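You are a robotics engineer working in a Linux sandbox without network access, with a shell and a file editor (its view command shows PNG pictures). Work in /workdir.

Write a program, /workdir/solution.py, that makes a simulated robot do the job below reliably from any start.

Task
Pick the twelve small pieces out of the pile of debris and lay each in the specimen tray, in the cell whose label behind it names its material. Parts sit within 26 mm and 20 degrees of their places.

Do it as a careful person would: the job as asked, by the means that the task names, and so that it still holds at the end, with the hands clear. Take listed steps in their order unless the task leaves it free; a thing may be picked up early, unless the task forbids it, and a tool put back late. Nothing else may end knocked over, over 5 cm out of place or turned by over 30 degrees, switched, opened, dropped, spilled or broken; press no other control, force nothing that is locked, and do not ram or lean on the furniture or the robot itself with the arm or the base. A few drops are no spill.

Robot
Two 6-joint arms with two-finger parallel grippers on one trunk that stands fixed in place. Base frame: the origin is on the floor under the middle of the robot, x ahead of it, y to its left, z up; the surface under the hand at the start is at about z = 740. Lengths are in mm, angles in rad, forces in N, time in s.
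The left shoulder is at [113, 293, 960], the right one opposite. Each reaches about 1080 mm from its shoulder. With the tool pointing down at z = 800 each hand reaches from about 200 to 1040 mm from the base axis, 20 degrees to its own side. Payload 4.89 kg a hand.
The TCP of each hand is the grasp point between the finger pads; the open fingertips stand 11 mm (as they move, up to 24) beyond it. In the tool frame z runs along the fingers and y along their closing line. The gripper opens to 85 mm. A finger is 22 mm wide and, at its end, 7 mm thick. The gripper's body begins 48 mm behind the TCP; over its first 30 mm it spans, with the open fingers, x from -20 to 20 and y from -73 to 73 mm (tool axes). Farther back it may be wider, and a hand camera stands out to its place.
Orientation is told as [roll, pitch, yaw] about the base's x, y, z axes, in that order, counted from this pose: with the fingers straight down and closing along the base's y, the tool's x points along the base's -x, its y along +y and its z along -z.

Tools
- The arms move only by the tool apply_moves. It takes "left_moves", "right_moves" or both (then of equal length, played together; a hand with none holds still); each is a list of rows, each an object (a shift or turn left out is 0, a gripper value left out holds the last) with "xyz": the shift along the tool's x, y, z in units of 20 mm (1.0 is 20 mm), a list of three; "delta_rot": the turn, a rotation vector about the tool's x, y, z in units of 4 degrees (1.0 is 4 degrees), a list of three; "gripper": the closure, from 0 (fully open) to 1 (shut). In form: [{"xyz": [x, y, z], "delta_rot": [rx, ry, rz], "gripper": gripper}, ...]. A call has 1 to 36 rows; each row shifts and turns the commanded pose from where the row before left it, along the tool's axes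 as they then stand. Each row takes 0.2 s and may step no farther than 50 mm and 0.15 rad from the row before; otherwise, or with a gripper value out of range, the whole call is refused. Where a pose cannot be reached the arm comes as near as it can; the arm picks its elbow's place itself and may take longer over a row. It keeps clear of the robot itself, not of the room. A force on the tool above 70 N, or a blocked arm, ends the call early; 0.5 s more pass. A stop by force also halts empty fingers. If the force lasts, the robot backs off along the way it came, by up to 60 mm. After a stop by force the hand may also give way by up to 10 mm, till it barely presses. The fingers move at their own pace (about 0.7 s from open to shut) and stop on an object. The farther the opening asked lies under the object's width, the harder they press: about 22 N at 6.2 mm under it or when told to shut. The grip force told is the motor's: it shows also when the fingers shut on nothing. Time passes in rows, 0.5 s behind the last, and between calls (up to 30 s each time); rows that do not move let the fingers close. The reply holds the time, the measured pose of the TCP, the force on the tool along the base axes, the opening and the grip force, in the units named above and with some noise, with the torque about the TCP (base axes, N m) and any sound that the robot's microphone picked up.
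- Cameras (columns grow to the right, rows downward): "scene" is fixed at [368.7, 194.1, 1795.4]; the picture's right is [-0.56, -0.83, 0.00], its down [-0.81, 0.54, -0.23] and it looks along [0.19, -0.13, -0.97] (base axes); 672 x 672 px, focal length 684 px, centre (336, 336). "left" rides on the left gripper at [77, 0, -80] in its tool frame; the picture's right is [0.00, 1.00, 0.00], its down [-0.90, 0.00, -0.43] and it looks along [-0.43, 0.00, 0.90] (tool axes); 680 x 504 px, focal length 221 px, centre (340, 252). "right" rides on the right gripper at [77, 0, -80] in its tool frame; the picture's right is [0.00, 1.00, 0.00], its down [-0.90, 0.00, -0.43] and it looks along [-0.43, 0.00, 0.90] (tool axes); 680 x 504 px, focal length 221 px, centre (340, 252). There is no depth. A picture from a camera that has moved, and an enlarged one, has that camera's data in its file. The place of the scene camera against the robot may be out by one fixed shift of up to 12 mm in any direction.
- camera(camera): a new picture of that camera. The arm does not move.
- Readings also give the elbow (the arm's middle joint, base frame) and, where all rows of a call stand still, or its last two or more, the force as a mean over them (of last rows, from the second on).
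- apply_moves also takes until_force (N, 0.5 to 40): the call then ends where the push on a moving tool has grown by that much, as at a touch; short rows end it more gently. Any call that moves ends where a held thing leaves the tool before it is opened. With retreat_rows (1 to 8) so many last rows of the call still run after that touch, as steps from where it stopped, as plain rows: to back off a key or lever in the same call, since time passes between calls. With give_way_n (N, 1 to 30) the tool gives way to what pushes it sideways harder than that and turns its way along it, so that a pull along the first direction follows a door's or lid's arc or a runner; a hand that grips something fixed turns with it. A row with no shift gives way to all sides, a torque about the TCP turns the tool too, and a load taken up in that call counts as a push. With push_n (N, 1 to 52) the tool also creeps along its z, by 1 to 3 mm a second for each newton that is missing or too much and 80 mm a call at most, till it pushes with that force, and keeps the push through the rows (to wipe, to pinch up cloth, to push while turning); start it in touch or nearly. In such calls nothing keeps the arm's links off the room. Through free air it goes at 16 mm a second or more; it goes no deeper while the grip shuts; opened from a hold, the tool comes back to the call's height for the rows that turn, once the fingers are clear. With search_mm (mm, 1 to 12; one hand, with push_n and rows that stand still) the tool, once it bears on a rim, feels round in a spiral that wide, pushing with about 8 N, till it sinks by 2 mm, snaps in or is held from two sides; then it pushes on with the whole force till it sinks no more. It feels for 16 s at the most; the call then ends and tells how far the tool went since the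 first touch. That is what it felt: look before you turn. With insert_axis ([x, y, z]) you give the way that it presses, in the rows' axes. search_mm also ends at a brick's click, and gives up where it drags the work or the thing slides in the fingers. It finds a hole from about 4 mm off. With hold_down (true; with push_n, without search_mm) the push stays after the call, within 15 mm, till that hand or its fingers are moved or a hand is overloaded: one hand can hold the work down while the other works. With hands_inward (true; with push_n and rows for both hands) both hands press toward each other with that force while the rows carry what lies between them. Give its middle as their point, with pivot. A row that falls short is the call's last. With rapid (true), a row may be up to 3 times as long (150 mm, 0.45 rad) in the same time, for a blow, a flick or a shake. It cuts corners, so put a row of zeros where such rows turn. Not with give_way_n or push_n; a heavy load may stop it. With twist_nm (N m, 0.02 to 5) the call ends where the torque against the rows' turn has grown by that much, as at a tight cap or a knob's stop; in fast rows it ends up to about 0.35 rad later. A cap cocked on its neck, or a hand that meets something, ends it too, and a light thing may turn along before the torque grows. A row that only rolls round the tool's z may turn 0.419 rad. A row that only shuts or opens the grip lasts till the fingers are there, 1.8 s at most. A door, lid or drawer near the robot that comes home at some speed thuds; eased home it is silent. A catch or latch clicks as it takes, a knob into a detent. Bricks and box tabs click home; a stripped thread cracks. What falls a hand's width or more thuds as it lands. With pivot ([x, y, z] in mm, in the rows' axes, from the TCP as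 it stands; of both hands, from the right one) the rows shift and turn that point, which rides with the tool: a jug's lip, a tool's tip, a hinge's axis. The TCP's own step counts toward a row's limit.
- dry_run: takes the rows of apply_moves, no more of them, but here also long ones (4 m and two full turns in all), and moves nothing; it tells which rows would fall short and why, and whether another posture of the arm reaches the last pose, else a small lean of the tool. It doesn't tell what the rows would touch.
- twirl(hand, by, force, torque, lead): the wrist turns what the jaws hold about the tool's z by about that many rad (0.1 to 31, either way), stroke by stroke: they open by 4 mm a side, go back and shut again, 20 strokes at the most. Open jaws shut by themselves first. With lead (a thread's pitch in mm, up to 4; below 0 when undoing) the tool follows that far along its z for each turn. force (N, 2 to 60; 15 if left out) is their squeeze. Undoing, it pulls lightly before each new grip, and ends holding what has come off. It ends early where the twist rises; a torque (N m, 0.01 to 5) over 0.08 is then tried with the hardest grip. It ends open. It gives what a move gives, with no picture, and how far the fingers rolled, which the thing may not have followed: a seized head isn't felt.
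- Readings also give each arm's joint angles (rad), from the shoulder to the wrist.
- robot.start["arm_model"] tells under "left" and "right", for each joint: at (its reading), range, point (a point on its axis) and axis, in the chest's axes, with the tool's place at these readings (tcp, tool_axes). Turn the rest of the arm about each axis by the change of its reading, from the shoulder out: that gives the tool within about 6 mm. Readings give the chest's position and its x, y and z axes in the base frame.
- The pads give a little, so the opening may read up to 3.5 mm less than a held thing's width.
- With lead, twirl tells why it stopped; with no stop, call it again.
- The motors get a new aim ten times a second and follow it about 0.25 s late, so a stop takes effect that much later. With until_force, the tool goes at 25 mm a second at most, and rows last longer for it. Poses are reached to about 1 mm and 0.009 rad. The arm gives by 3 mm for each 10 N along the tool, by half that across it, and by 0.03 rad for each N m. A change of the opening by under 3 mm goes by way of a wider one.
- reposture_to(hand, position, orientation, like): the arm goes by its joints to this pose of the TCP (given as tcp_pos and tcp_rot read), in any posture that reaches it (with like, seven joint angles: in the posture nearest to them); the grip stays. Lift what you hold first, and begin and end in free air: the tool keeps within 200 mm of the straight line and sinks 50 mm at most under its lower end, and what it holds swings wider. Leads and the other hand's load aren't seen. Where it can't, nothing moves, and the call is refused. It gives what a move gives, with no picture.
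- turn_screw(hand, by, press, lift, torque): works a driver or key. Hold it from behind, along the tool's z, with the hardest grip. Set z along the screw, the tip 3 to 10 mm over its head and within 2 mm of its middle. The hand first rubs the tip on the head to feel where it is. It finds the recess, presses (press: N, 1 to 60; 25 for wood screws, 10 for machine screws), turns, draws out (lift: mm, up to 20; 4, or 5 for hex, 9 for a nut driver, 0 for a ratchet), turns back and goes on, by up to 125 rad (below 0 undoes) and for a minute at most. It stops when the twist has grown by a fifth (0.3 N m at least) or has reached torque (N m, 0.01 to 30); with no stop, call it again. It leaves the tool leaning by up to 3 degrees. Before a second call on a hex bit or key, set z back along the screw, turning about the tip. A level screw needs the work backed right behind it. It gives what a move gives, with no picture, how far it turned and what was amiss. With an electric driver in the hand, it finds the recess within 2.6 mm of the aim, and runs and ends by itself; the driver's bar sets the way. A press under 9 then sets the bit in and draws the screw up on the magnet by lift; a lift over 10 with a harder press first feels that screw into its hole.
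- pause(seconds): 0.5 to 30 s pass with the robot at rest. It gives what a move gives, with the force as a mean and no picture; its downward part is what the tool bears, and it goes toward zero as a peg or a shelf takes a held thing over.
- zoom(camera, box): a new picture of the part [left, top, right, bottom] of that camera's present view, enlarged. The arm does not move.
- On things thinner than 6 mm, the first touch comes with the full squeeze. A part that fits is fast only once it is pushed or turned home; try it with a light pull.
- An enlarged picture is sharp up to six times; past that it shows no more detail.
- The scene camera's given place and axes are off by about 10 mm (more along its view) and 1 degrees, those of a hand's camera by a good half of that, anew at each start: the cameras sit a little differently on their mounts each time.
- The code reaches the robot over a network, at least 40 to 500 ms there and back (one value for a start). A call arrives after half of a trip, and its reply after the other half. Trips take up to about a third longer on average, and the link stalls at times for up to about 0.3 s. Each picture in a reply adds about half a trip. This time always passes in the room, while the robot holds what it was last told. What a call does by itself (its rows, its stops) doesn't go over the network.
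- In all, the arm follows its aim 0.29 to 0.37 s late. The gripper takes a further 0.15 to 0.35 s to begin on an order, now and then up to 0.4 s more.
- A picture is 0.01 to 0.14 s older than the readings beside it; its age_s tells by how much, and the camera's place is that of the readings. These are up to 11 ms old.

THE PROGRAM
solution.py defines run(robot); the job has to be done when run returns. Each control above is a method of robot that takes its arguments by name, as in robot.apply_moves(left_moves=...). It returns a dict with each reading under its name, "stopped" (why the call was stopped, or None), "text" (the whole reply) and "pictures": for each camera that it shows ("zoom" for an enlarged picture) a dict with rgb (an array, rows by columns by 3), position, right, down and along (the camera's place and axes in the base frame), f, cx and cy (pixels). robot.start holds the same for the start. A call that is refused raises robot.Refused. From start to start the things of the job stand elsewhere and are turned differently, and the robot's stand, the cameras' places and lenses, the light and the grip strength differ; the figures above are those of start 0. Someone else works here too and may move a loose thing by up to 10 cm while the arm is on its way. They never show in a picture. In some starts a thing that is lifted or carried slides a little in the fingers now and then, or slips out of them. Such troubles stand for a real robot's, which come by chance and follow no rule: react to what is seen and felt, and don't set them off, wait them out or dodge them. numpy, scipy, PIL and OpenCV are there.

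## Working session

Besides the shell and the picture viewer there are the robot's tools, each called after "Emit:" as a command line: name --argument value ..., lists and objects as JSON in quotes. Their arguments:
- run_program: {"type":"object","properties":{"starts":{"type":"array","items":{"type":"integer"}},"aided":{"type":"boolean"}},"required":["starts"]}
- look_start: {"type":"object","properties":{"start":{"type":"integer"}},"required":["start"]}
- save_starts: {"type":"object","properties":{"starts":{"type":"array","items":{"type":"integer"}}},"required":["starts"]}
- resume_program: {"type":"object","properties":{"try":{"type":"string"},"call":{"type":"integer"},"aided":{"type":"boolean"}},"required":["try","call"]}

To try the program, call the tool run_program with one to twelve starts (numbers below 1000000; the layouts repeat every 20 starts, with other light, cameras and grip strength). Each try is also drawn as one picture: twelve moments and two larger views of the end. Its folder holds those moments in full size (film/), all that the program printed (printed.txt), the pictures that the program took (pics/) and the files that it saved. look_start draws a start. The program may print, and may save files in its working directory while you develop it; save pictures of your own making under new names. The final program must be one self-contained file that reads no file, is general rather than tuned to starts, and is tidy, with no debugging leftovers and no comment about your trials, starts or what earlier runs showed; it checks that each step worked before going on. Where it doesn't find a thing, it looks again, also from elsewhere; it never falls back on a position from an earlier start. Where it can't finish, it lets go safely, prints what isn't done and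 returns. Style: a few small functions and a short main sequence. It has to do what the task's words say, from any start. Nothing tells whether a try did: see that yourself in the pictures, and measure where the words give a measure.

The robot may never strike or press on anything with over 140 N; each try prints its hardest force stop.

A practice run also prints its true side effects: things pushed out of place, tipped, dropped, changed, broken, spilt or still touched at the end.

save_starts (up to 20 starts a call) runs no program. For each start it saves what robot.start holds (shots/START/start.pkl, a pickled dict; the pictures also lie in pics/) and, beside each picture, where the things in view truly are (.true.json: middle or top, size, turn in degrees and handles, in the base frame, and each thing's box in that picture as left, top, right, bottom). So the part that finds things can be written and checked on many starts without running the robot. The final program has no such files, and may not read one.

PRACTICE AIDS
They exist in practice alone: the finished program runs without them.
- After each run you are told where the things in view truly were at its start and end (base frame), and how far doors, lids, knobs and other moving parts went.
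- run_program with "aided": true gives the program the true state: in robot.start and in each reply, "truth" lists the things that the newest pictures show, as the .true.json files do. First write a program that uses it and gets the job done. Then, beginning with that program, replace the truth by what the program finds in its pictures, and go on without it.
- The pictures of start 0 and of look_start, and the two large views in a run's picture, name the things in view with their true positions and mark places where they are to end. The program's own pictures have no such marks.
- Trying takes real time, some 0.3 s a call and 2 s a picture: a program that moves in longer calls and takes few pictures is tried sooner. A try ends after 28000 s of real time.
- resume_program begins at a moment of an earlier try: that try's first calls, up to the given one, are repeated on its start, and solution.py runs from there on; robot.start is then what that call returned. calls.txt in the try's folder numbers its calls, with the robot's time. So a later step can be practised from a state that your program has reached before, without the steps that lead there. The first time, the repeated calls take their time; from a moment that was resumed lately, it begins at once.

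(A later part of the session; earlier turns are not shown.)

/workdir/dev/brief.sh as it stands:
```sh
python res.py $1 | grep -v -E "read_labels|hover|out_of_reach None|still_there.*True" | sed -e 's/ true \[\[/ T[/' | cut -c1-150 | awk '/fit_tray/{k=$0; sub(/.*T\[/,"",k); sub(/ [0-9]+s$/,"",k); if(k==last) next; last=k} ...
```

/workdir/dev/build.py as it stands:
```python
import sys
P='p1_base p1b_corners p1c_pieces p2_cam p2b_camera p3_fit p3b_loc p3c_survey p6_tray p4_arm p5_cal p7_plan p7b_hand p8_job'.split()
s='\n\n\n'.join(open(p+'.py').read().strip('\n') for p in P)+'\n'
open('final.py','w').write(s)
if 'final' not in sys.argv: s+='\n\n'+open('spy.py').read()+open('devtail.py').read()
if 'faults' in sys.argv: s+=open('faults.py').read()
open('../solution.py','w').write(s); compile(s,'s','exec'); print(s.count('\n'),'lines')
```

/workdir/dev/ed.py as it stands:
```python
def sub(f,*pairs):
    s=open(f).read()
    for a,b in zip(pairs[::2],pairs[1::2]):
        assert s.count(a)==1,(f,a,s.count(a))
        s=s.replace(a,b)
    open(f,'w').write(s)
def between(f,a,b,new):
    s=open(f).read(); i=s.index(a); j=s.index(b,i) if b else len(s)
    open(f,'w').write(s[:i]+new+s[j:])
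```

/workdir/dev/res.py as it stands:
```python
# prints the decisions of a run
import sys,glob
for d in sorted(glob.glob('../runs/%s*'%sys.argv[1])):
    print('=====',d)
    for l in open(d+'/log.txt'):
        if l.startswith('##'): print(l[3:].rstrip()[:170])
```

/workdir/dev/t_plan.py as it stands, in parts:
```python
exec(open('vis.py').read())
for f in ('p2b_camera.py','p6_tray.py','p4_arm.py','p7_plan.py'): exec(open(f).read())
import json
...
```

Emit:
run_program --starts '[47,52,61,66,74,79]' --aided true

```text
start 47: the program ran to its end; ended at 1653 s after 730 calls; force stops 0; side effects: none; picture: runs/020_start47/film.png
truly, at the start (base frame, mm): brick lump middle [415.0, -233.0, 755.0], turned 61.0 degrees; concrete lump middle [544.0, 421.0, 768.0], turned 23.0 degrees; asphalt lump middle [366.0, -333.0, 753.0], turned 55.0 degrees; tile shard middle [578.0, 265.0, 749.0], turned -74.0 degrees; plaster chunk middle [603.0, 197.0, 752.0], turned -28.0 degrees; insulation chunk middle [409.0, 562.0, 756.0], turned 41.0 degrees; pine stub middle [639.0, 455.0, 760.0], turned 1.0 degrees; chipboard corner middle [382.0, -150.0, 749.0], turned 108.0 degrees; waste pipe ring middle [586.0, 108.0, 752.0], turned 94.0 degrees; copper elbow middle [617.0, 24.0, 751.0], turned -98.0 degrees; brass fitting middle [497.0, -250.0, 763.0], turned -22.0 degrees; rusty nut middle [365.0, 461.0, 749.0], turned -30.0 degrees; plywood slab middle [560.0, -208.0, 744.0], turned -170.0 degrees; plasterboard slab middle [530.0, 437.0, 746.0], turned 8.0 degrees; specimen tray middle [450.0, 100.0, 752.0], turned -90.0 degrees; long pine slat middle [772.0, -50.0, 756.0], turned -74.0 degrees
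truly, at the end (base frame, mm): brick lump middle [484.0, 268.0, 763.0], turned 0.0 degrees; concrete lump middle [484.0, 200.0, 763.0], turned 1.0 degrees; asphalt lump middle [484.0, 134.0, 761.0], turned 0.0 degrees; tile shard middle [484.0, 66.0, 757.0], turned 0.0 degrees; plaster chunk middle [483.0, 0.0, 760.0], turned 1.0 degrees; insulation chunk middle [483.0, -67.0, 764.0], turned 1.0 degrees; pine stub middle [402.0, 268.0, 760.0], turned 0.0 degrees; chipboard corner middle [402.0, 201.0, 757.0], turned 0.0 degrees; waste pipe ring middle [411.0, 133.0, 760.0], turned 115.0 degrees; copper elbow middle [402.0, 63.0, 759.0], turned -7.0 degrees; brass fitting middle [402.0, 0.0, 762.0], turned 59.0 degrees; rusty nut middle [401.0, -68.0, 757.0], turned 60.0 degrees; plastic moulding middle [589.0, 627.0, 779.0], turned -115.0 degrees; plywood slab middle [559.0, 631.0, 758.0], turned -1.0 degrees; old slat middle [596.0, 629.0, 770.0], turned -109.0 degrees; plasterboard slab middle [555.0, 618.0, 746.0], turned -13.0 degrees
All twelve pieces lie in their cells.

start 52: the program ran to its end; ended at 2164 s after 923 calls; force stops 0; side effects: none; picture: runs/020_start52/film.png
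truly, at the start (base frame, mm): brick lump middle [598.0, -138.0, 755.0], turned 120.0 degrees; concrete lump middle [515.0, 156.0, 768.0], turned 67.0 degrees; asphalt lump middle [348.0, -586.0, 753.0], turned 19.0 degrees; tile shard middle [552.0, -59.0, 749.0], turned 64.0 degrees; plaster chunk middle [531.0, -204.0, 752.0], turned -68.0 degrees; insulation chunk middle [346.0, 370.0, 756.0], turned 122.0 degrees; pine stub middle [320.0, 250.0, 752.0], turned -67.0 degrees; chipboard corner middle [327.0, -443.0, 749.0], turned -14.0 degrees; waste pipe ring middle [576.0, 39.0, 752.0], turned 176.0 degrees; copper elbow middle [538.0, -296.0, 751.0], turned 105.0 degrees; brass fitting middle [564.0, -367.0, 754.0], turned -56.0 degrees; rusty nut middle [334.0, 93.0, 749.0], turned 179.0 degrees; old slat middle [653.0, -528.0, 776.0], turned -113.0 degrees; plywood slab middle [510.0, -458.0, 745.0], turned -170.0 degrees; old slat middle [742.0, -504.0, 761.0], turned -22.0 degrees; plywood slab middle [740.0, -479.0, 746.0], turned -65.0 degrees
truly, at the end (base frame, mm): brick lump middle [432.0, 17.0, 763.0], turned 0.0 degrees; concrete lump middle [433.0, -50.0, 763.0], turned 0.0 degrees; asphalt lump middle [432.0, -117.0, 761.0], turned -1.0 degrees; tile shard middle [433.0, -183.0, 757.0], turned 0.0 degrees; plaster chunk middle [433.0, -250.0, 760.0], turned -1.0 degrees; insulation chunk middle [432.0, -318.0, 764.0], turned 2.0 degrees; pine stub middle [349.0, 18.0, 760.0], turned 0.0 degrees; chipboard corner middle [349.0, -50.0, 757.0], turned 1.0 degrees; waste pipe ring middle [350.0, -117.0, 760.0], turned -164.0 degrees; copper elbow middle [353.0, -187.0, 759.0], turned -4.0 degrees; brass fitting middle [351.0, -251.0, 762.0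], turned -60.0 degrees; rusty nut middle [350.0, -315.0, 757.0], turned -120.0 degrees; faced slab middle [479.0, -668.0, 746.0], turned -151.0 degrees; plywood slab middle [510.0, -458.0, 745.0], turned -170.0 degrees; plastic moulding middle [539.0, 377.0, 779.0], turned -115.0 degrees; plywood slab middle [509.0, 381.0, 758.0], turned -1.0 degrees
All twelve pieces lie in their cells.

start 61: the program ran to its end; ended at 1971 s after 753 calls; force stops 0; side effects: none; picture: runs/020_start61/film.png
truly, at the start (base frame, mm): brick lump middle [532.0, -255.0, 755.0], turned -109.0 degrees; concrete lump middle [324.0, 445.0, 755.0], turned 127.0 degrees; asphalt lump middle [330.0, -450.0, 753.0], turned -68.0 degrees; tile shard middle [570.0, -10.0, 749.0], turned 154.0 degrees; plaster chunk middle [591.0, -163.0, 752.0], turned -70.0 degrees; insulation chunk middle [347.0, 370.0, 756.0], turned 6.0 degrees; pine stub middle [426.0, 317.0, 760.0], turned 139.0 degrees; chipboard corner middle [343.0, -325.0, 749.0], turned 132.0 degrees; waste pipe ring middle [551.0, -90.0, 752.0], turned -55.0 degrees; copper elbow middle [527.0, -172.0, 751.0], turned -88.0 degrees; brass fitting middle [393.0, -474.0, 754.0], turned -126.0 degrees; rusty nut middle [327.0, 249.0, 749.0], turned -47.0 degrees; long pine slat middle [723.0, 132.0, 770.0], turned -152.0 degrees; hardboard slab middle [691.0, 110.0, 761.0], turned -119.0 degrees; long pine slat middle [724.0, 245.0, 773.0], turned -42.0 degrees; old slat middle [755.0, 247.0, 788.0], turned -144.0 degrees
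truly, at the end (base frame, mm): brick lump middle [431.0, 117.0, 763.0], turned 0.0 degrees; concrete lump middle [431.0, 51.0, 763.0], turned 1.0 degrees; asphalt lump middle [432.0, -15.0, 761.0], turned -1.0 degrees; tile shard middle [439.0, -84.0, 757.0], turned -1.0 degrees; plaster chunk middle [433.0, -151.0, 760.0], turned 0.0 degrees; insulation chunk middle [434.0, -217.0, 764.0], turned 2.0 degrees; pine stub middle [351.0, 117.0, 760.0], turned -1.0 degrees; chipboard corner middle [351.0, 49.0, 757.0], turned 0.0 degrees; waste pipe ring middle [352.0, -17.0, 760.0], turned -73.0 degrees; copper elbow middle [353.0, -87.0, 759.0], turned 4.0 degrees; brass fitting middle [350.0, -152.0, 762.0], turned -120.0 degrees; rusty nut middle [350.0, -217.0, 757.0], turned 59.0 degrees; plastic moulding middle [539.0, 477.0, 779.0], turned -115.0 degrees; faced slab middle [479.0, -568.0, 746.0], turned -151.0 degrees; plywood slab middle [509.0, 481.0, 758.0], turned -1.0 degrees; old slat middle [546.0, 479.0, 770.0], turned -109.0 degrees
All twelve pieces lie in their cells.

start 66: the program ran to its end; ended at 1579 s after 604 calls; force stops 0; side effects: none; picture: runs/020_start66/film.png
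truly, at the start (base frame, mm): brick lump middle [723.0, -438.0, 761.0], turned 94.0 degrees; concrete lump middle [640.0, 287.0, 755.0], turned 111.0 degrees; asphalt lump middle [618.0, -505.0, 753.0], turned -63.0 degrees; tile shard middle [858.0, 91.0, 749.0], turned -89.0 degrees; plaster chunk middle [891.0, -71.0, 752.0], turned 58.0 degrees; insulation chunk middle [598.0, 369.0, 756.0], turned -170.0 degrees; pine stub middle [658.0, 438.0, 752.0], turned 101.0 degrees; chipboard corner middle [650.0, -348.0, 749.0], turned 4.0 degrees; waste pipe ring middle [825.0, 3.0, 752.0], turned 0.0 degrees; copper elbow middle [876.0, -173.0, 751.0], turned -84.0 degrees; brass fitting middle [863.0, -251.0, 754.0], turned -141.0 degrees; rusty nut middle [692.0, 373.0, 749.0], turned -165.0 degrees; plasterboard slab middle [792.0, 258.0, 746.0], turned -10.0 degrees; specimen tray middle [700.0, -50.0, 752.0], turned -90.0 degrees; plastic moulding middle [839.0, 477.0, 779.0], turned -115.0 degrees; plywood slab middle [809.0, 481.0, 758.0], turned -1.0 degrees
truly, at the end (base frame, mm): brick lump middle [732.0, 118.0, 763.0], turned 0.0 degrees; concrete lump middle [733.0, 51.0, 763.0], turned 1.0 degrees; asphalt lump middle [734.0, -16.0, 761.0], turned -1.0 degrees; tile shard middle [733.0, -82.0, 757.0], turned 0.0 degrees; plaster chunk middle [742.0, -149.0, 760.0], turned 6.0 degrees; insulation chunk middle [734.0, -217.0, 764.0], turned 2.0 degrees; pine stub middle [651.0, 118.0, 760.0], turned -1.0 degrees; chipboard corner middle [649.0, 51.0, 757.0], turned 1.0 degrees; waste pipe ring middle [651.0, -16.0, 760.0], turned -31.0 degrees; copper elbow middle [653.0, -87.0, 759.0], turned -6.0 degrees; brass fitting middle [651.0, -151.0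, 762.0], turned -120.0 degrees; rusty nut middle [651.0, -218.0, 757.0], turned 120.0 degrees
All twelve pieces lie in their cells.

start 74: the program ran to its end; ended at 1097 s after 504 calls; force stops 0; side effects: none; picture: runs/020_start74/film.png
truly, at the start (base frame, mm): brick lump middle [555.0, -236.0, 764.0], turned -110.0 degrees; concrete lump middle [396.0, 399.0, 768.0], turned -72.0 degrees; asphalt lump middle [364.0, -333.0, 753.0], turned 169.0 degrees; tile shard middle [534.0, 192.0, 749.0], turned 172.0 degrees; plaster chunk middle [566.0, 18.0, 752.0], turned 174.0 degrees; insulation chunk middle [317.0, 377.0, 756.0], turned 57.0 degrees; pine stub middle [411.0, 468.0, 752.0], turned -176.0 degrees; chipboard corner middle [338.0, -399.0, 749.0], turned -123.0 degrees; waste pipe ring middle [577.0, 92.0, 752.0], turned 48.0 degrees; copper elbow middle [577.0, -112.0, 751.0], turned -91.0 degrees; brass fitting middle [321.0, -198.0, 754.0], turned 91.0 degrees; rusty nut middle [319.0, 294.0, 749.0], turned -91.0 degrees; plasterboard slab middle [476.0, 360.0, 746.0], turned -10.0 degrees; plastic moulding middle [539.0, 577.0, 779.0], turned -115.0 degrees; old slat middle [653.0, -328.0, 776.0], turned -113.0 degrees; long pine slat middle [724.0, 345.0, 773.0], turned -42.0 degrees
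truly, at the end (base frame, mm): brick lump middle [430.0, 217.0, 763.0], turned -1.0 degrees; concrete lump middle [432.0, 151.0, 763.0], turned -1.0 degrees; asphalt lump middle [433.0, 84.0, 761.0], turned 0.0 degrees; tile shard middle [433.0, 16.0, 757.0], turned 0.0 degrees; plaster chunk middle [434.0, -50.0, 760.0], turned 0.0 degrees; insulation chunk middle [433.0, -118.0, 764.0], turned 2.0 degrees; pine stub middle [351.0, 217.0, 760.0], turned 0.0 degrees; chipboard corner middle [351.0, 151.0, 757.0], turned 0.0 degrees; waste pipe ring middle [350.0, 83.0, 760.0], turned 16.0 degrees; copper elbow middle [355.0, 16.0, 759.0], turned 1.0 degrees; brass fitting middle [352.0, -59.0, 762.0], turned 117.0 degrees; rusty nut middle [350.0, -110.0, 757.0], turned 0.0 degrees; plastic moulding middle [539.0, 577.0, 779.0], turned -115.0 degrees; plywood slab middle [509.0, 581.0, 758.0], turned -1.0 degrees; old slat middle [546.0, 579.0, 770.0], turned -109.0 degrees; plasterboard slab middle [505.0, 568.0, 746.0], turned -13.0 degrees
All twelve pieces lie in their cells.

start 79: the program ran to its end; ended at 2359 s after 911 calls; force stops 0; side effects: none; picture: runs/020_start79/film.png
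truly, at the start (base frame, mm): brick lump middle [586.0, -274.0, 764.0], turned 146.0 degrees; concrete lump middle [614.0, 311.0, 768.0], turned 163.0 degrees; asphalt lump middle [376.0, -363.0, 753.0], turned -50.0 degrees; tile shard middle [389.0, 289.0, 749.0], turned -97.0 degrees; plaster chunk middle [580.0, -16.0, 752.0], turned -98.0 degrees; insulation chunk middle [385.0, 461.0, 756.0], turned -87.0 degrees; pine stub middle [638.0, 244.0, 759.0], turned 99.0 degrees; chipboard corner middle [417.0, -270.0, 749.0], turned 79.0 degrees; waste pipe ring middle [603.0, 68.0, 752.0], turned -153.0 degrees; copper elbow middle [612.0, -184.0, 751.0], turned 87.0 degrees; brass fitting middle [461.0, -340.0, 760.0], turned -80.0 degrees; rusty nut middle [346.0, 383.0, 749.0], turned -81.0 degrees; old slat middle [805.0, 297.0, 788.0], turned -144.0 degrees; long pine slat middle [774.0, 295.0, 773.0], turned -42.0 degrees; long pine slat middle [773.0, 182.0, 770.0], turned -152.0 degrees; old slat middle [814.0, 317.0, 773.0], turned -51.0 degrees
truly, at the end (base frame, mm): brick lump middle [482.0, 168.0, 763.0], turned 1.0 degrees; concrete lump middle [483.0, 102.0, 763.0], turned 0.0 degrees; asphalt lump middle [484.0, 34.0, 761.0], turned -2.0 degrees; tile shard middle [483.0, -34.0, 757.0], turned 0.0 degrees; plaster chunk middle [483.0, -100.0, 760.0], turned 1.0 degrees; insulation chunk middle [484.0, -168.0, 764.0], turned 2.0 degrees; pine stub middle [403.0, 168.0, 760.0], turned 0.0 degrees; chipboard corner middle [400.0, 101.0, 757.0], turned 0.0 degrees; waste pipe ring middle [400.0, 34.0, 760.0], turned -135.0 degrees; copper elbow middle [402.0, -36.0, 759.0], turned -93.0 degrees; brass fitting middle [397.0, -99.0, 762.0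], turned -1.0 degrees; rusty nut middle [401.0, -168.0, 757.0], turned 0.0 degrees; plastic moulding middle [589.0, 527.0, 779.0], turned -115.0 degrees; faced slab middle [529.0, -518.0, 746.0], turned -151.0 degrees; plywood slab middle [559.0, 531.0, 758.0], turned -1.0 degrees; old slat middle [596.0, 529.0, 770.0], turned -109.0 degrees
All twelve pieces lie in their cells.
```

```bash
cd /workdir/dev; for r in ../runs/020*; do echo $r $(tail -1 $r/log.txt); grep -E "FAULT|nudge|lower False|pick False" $r/log.txt | cut -c1-130; done
```

```text
../runs/020_start47 ## wall 2384.009422302246 cpu 475.048499984
## 0 FAULT drop BRICK 0.5 [452.   17.8 841.9]
## 0 FAULT askew PLASTIC [0.9 0.  7.4] 15.850742727828958
## 0 FAULT drop COPPER 0.8 [458.3  68.7 837.3]
## 0 FAULT drop STEEL 0.0 [373.4 461.  843.2]
## 0 FAULT drop BRASS 0.5 [ 450.  -125.1  839.8]
../runs/020_start52 ## wall 3121.1840591430664 cpu 667.260996093
## 0 FAULT drop BRICK 0.5 [516.4 -61.2 839.1]
## 0 FAULT drop CONCRETE 0.8 [446.3  -8.7 841.7]
## 153 pick False w 46.6/33.6 err [-0.4  0.1 24. ] 0s
## 166 pick False w 44.9/33.6 err [ 0.3 -2.1 23.8] 0s
## 0 FAULT drop CHIPBOARD 0.0 [ 334.  -443.9  843.1]
## 0 FAULT askew COPPER [5.8 0.  2.2] 23.740751926600677
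## 0 FAULT drop STEEL 0.8 [ 350.2 -235.4  841.1]
../runs/020_start61 ## wall 2677.0721695423126 cpu 540.304460213
## 0 FAULT drop BRICK 0.5 [482.1 -71.1 841. ]
## 0 FAULT drop ASPHALT 0.8 [ 412.6 -104.   844.7]
## 0 FAULT askew TILE [2.7 0.  6.4] 16.796553612929515
## 0 FAULT drop CHIPBOARD 0.0 [ 346.2 -330.9  844.7]
## 0 FAULT drop STEEL 0.0 [329.5 248.5 844. ]
../runs/020_start66 ## wall 2028.6381528377533 cpu 288.467617607
## 0 FAULT drop ASPHALT 0.8 [ 709.3 -113.2  841.9]
## 0 FAULT drop TILE 0.0 [857.5  89.3 838.9]
## 0 FAULT askew PLASTER [2.6 0.  3. ] 24.050319868540118
## 0 FAULT drop PINE 0.0 [658.3 439.  840.7]
## 0 FAULT drop BRASS 0.0 [ 862.7 -249.6  839.2]
../runs/020_start74 ## wall 1501.1116690635681 cpu 229.725111955
## 0 FAULT drop ASPHALT 0.0 [ 369.6 -332.7  842.6]
## 0 FAULT drop TILE 0.9 [444.2  33.6 839.7]
## 0 FAULT drop CHIPBOARD 0.8 [520.6 -54.2 854.8]
## 0 FAULT drop BRASS 0.9 [350.8 -61.3 842.7]
## 0 FAULT askew STEEL [-3.7  0.   3.7] 9.254454154162463
../runs/020_start79 ## wall 3227.567784547806 cpu 589.483284812
## 0 FAULT drop BRICK 0.0 [ 585.6 -273.1  839.6]
## 0 FAULT drop ASPHALT 0.0 [ 377.9 -367.1  843.7]
## 0 FAULT askew PINE [-0.9  0.   6.5] 9.375232235746788
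## 265 lower False w 28.0 err [ 0.2 -0.7 20.8] 0s
## 0 FAULT drop CHIPBOARD 0.9 [404.8  61.7 841.7]
## 0 FAULT drop COPPER 0.0 [ 595.6 -174.6  839.9]
## 617 nudge [429.2  34.8 763.6] by [-4.3 -0.   0. ] 0s
## 627 nudge [425.9  34.2 763.6] by [-2. -0.  0.] 0s
## 637 nudge [425.6  34.4 763.6] by [-2. -0.  0.] 0s
## 712 nudge [395.2  57.2 763.6] by [ 0.  -2.9  0. ] 0s
## 722 nudge [394.6  56.2 763.6] by [ 0.  -2.1  0. ] 0s
```

```bash
cd /workdir/dev; sh brief.sh 020_start79 | grep -n -E "COPPER|FAULT|nudge" | head -70
```

```text
8:0 FAULT drop BRICK 0.0 [ 585.6 -273.1  839.6]
34:0 FAULT drop ASPHALT 0.0 [ 377.9 -367.1  843.7]
78:0 FAULT askew PINE [-0.9  0.   6.5] 9.375232235746788
90:0 FAULT drop CHIPBOARD 0.9 [404.8  61.7 841.7]
101:320 leads COPPER [[609, -185]] 4s
102:324 locate COPPER at [ 609. -185.  754.] exp False -> 0.68 [ 609.4 -187.7  750. ] yaw 87 tilt 1 2s
103:324 plan COPPER spots 0 cost 0.8 left lean 1/0 w 22.0 gap 12 d 7.0 start [ 594. -178.  769.] end [409. -17. 778.] 0s
105:0 FAULT drop COPPER 0.0 [ 595.6 -174.6  839.9]
108:342 locate COPPER at [ 596. -175.  755.] exp True -> 0.18 [ 617.6 -150.9  788.5] yaw -30 tilt 4 15s
109:346 locate COPPER at [ 638. -175.  755.] exp False -> 0.17 [ 624.7 -152.   785.8] yaw -122 tilt 172 12s
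110:350 locate COPPER at [ 617. -138.  755.] exp False -> 0.68 [ 630.3 -121.3  750.6] yaw -33 tilt 3 2s
111:350 plan COPPER spots 0 cost 0.7 left lean 3/0 w 22.0 gap 12 d 7.0 start [ 612. -119.  769.] end [385. -42. 778.] 0s
117:371 locate COPPER at [400. -34. 759.] exp True -> 0.58 [400.  -32.2 758.1] yaw -2 tilt 2 3s
118:371 sort COPPER already False done True 41s
168:503 locate COPPER at [400. -32. 758.] exp True -> 0.56 [399.9 -32.3 757.8] yaw -2 tilt 2 1s
169:503 sort COPPER already True done True 2s
212:617 nudge [429.2  34.8 763.6] by [-4.3 -0.   0. ] 0s
216:627 nudge [425.9  34.2 763.6] by [-2. -0.  0.] 0s
220:637 nudge [425.6  34.4 763.6] by [-2. -0.  0.] 0s
227:653 locate COPPER at [400. -32. 758.] exp True -> 0.58 [400.  -32.1 758.2] yaw -3 tilt 2 3s
228:653 sort COPPER already True done True 3s
250:712 nudge [395.2  57.2 763.6] by [ 0.  -2.9  0. ] 0s
254:722 nudge [394.6  56.2 763.6] by [ 0.  -2.1  0. ] 0s
294:835 locate COPPER at [400. -32. 758.] exp True -> 0.56 [400.  -32.2 758. ] yaw -3 tilt 1 3s
295:835 sort COPPER already True done True 4s
318:900 locate COPPER at [400. -32. 758.] exp True -> 0.57 [400. -32. 758.] yaw -2 tilt 3 2s
319:900 sort COPPER already True done True 3s
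```

View /workdir/runs/020_start79/film.png

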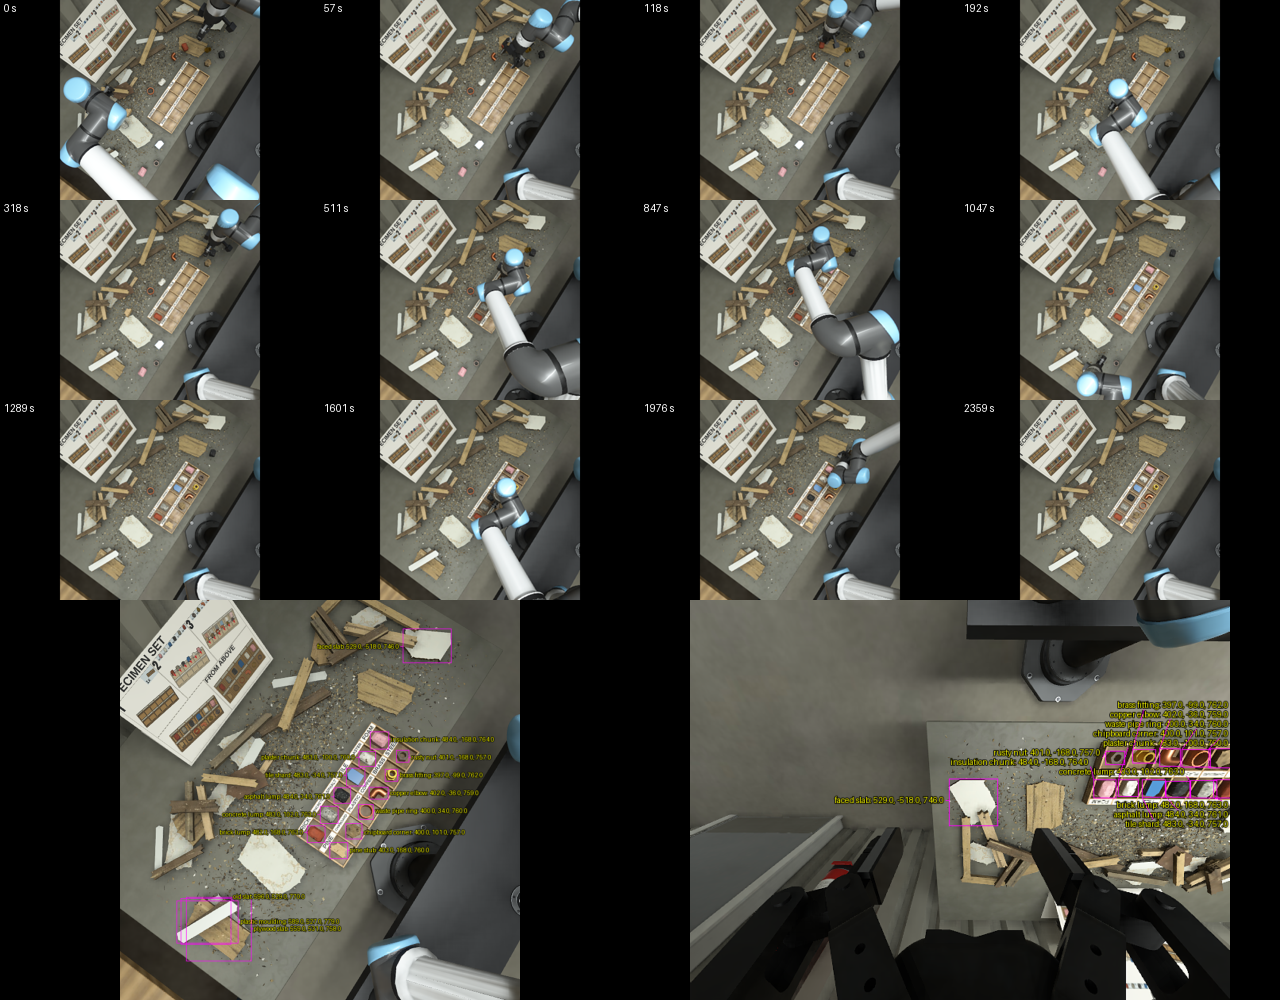

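```bash
cd /workdir/dev; mkdir -p old/v20; cp p[0-9]*.py old/v20/; python build.py final; cmp final.py ../solution.py && echo same; cd ..; grep -n -E "open\(|pickle|truth|print\(|import |time\.|TODO|debug|trial|start [0-9]" solution.py; python - <<'EOF'
import ast,re,collections
s=open('solution.py').read(); t=ast.parse(s)
names=collections.Counter(re.findall(r'[A-Za-z_][A-Za-z_0-9]*',s))
defs=set()
for n in ast.walk(t):
    if isinstance(n,(ast.FunctionDef,ast.ClassDef)): defs.add(n.name)
    if isinstance(n,ast.Name) and isinstance(n.ctx,ast.Store): defs.add(n.id)
    if isinstance(n,ast.alias): defs.add(n.asname or n.name)
    if isinstance(n,ast.arg): defs.add(n.arg)
print('used once:',[d for d in defs if names[d]==1])
print('longest',sorted(((n.end_lineno-n.lineno+1,n.name) for n in ast.walk(t) if isinstance(n,ast.FunctionDef)),reverse=True)[:6], max(map(len,s.split('\n'))))
EOF
grep -n "#" solution.py | cut -c1-170
```

```text
1153 lines
same
7:from collections import namedtuple
8:from functools import cached_property, partial
9:from itertools import combinations, product
11:import cv2
12:import numpy as np
13:from scipy.optimize import least_squares, linear_sum_assignment
14:from scipy.spatial import ConvexHull, cKDTree
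15:from scipy.spatial.distance import cdist
16:from scipy.spatial.transform import Rotation
492:    for trial in (around @ turn(yaw * Z) for yaw in yaws):
493:        pattern = detail(LABELS.mask(trial, stencil))
495:        matches.append((match, pose([half - 4 * column - 2, 4 * row + 2 - half, 0]) @ trial))
1140:        print("Not in their cells: " + ", ".join(missing) if missing else "All twelve pieces lie in their cells.")
1151:        print("Stopped early:", reason)
used once: ['run']
longest [(22, 'locate'), (19, 'plan'), (18, 'sort'), (18, 'efforts'), (18, 'deliver'), (17, 'fit_mount')] 119
18:# ---------------------------------------------------------------- geometry
23:DOWN = np.diag([-1.0, 1.0, -1.0])  # the axes of a tool that points straight down
68:# ---------------------------------------------------------------- shapes
74:# A hold is a frame on a piece whose y is the line along which the fingers close.
191:# Corners of the broken pieces about their middles: x, y, z of the lumps, x, y of the flat ones.
234:# A tint is a colour (redness, blueness, brightness, against the table's) and how far it varies.
236:# The pieces, by the label that names their material, in the order of the sheet.
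260:# ---------------------------------------------------------------- pictures
321:# ---------------------------------------------------------------- matching shapes to pictures
324:COARSE = (2, 2, 1.5, 1.5, 1, 1, 0.7)  # how far off an edge may lie, step by step, in mm
337:        found[4, 4] = 1  # keeps the list from being empty
390:DOUBTFUL, SURE = 0.36, 0.5  # shares of a piece's edges that the pictures bear out
471:# ---------------------------------------------------------------- the tray
473:# The tray's frame lies in the middle of its top, with x toward the back.
549:# ---------------------------------------------------------------- the arms
551:TABLE = 740  # its rough height
552:TRAVEL = TABLE + 100  # at this height of the TCP, fingers and load clear the debris
553:SHOULDER, ASIDE = np.array([160, 325, 960]), np.array([380, 560, 1130])  # of the left arm when parked
701:# ---------------------------------------------------------------- calibrating a hand camera
756:# ---------------------------------------------------------------- planning a move
758:# Points on the outside of the hand. A finger's count across it, out from its pad and on from its tip;
759:# a little way up, it has a rib on its back.
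762:WIDEST_IN_CELL = 41  # a wider grip leaves the fingers no room to open in a cell
763:SLACK = 4  # how far the fingers open to let go
765:# A grip's gap is how much wider than the piece the fingers open, its spare how far short they may stop.
785:            depth = -shape.bottom(SAME) - 4 - shallow  # of the fingertips beyond the piece's middle
810:    drop = in_cell * np.clip(1 - fingers, 0, 4)  # a piece may be let go a little above a cell's floor
853:# ---------------------------------------------------------------- picking and placing
855:HEAVY = 3.5  # more than any piece weighs
890:    for attempt, shift in enumerate((0, 6, -6, 12, -12, 0)):  # a piece that slid in the fingers may meet a wall
901:# ---------------------------------------------------------------- the job
903:AHEAD = pose([600, 0, TABLE + TRAY_HEIGHT])  # the middle of the area in which the tray is sought
904:STRETCHES = grid([55], [-480, -160, 160, 480], [14 - TRAY_HEIGHT])  # of the table, in the tray's frame
907:# A piece that waits for a later round has fewer look-alikes and more free spots about it, so the
908:# first rounds take only easy moves and clear sightings.
1124:                break  # a stray piece has to leave the cell first
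```

```bash
cd /workdir/dev; cat > /tmp/e.py <<'EOF'
from ed import *
sub('p7_plan.py','''# Points on the outside of the hand. A finger's count across it, out from its pad and on from its tip;
# a little way up, it has a rib on its back.''','''# Points on the outside of the hand. Those of a finger are measured across it, out from its pad and on
# from its tip; a little way up, it has a rib on its back.''')
s=open('p6_tray.py').read().replace('trial','guess'); open('p6_tray.py','w').write(s)
EOF
PYTHONPATH=. python /tmp/e.py; python build.py final; sed -n 483,497p ../solution.py; md5sum ../solution.py
```

```text
1153 lines
    """The tray's rough pose within half mm of a guess: where its white labels best match the picture."""
    def detail(image):
        image = cv2.resize(np.float32(image), None, fx=0.25, fy=0.25, interpolation=cv2.INTER_AREA)
        return image - cv2.GaussianBlur(image, (0, 0), 2.5)

    flat, stencil = picture.redrawn(around[:3, 3], half, 1), picture.redrawn(around[:3, 3], 230, 1)
    image = detail(np.log(cv2.dilate(flat.rgb[..., 2], np.ones((3, 3))) + 20.0))
    image /= np.sqrt(cv2.GaussianBlur(image ** 2, (0, 0), 5)) + 0.1
    matches = []
    for guess in (around @ turn(yaw * Z) for yaw in yaws):
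        pattern = detail(LABELS.mask(guess, stencil))
        _, match, _, (column, row) = cv2.minMaxLoc(cv2.filter2D(image, -1, pattern / np.linalg.norm(pattern)))
        matches.append((match, pose([half - 4 * column - 2, 4 * row + 2 - half, 0]) @ guess))
    return max(matches, key=lambda match: match[0])[1]

db131fb02d6bb117811f746009458702  ../solution.py
```

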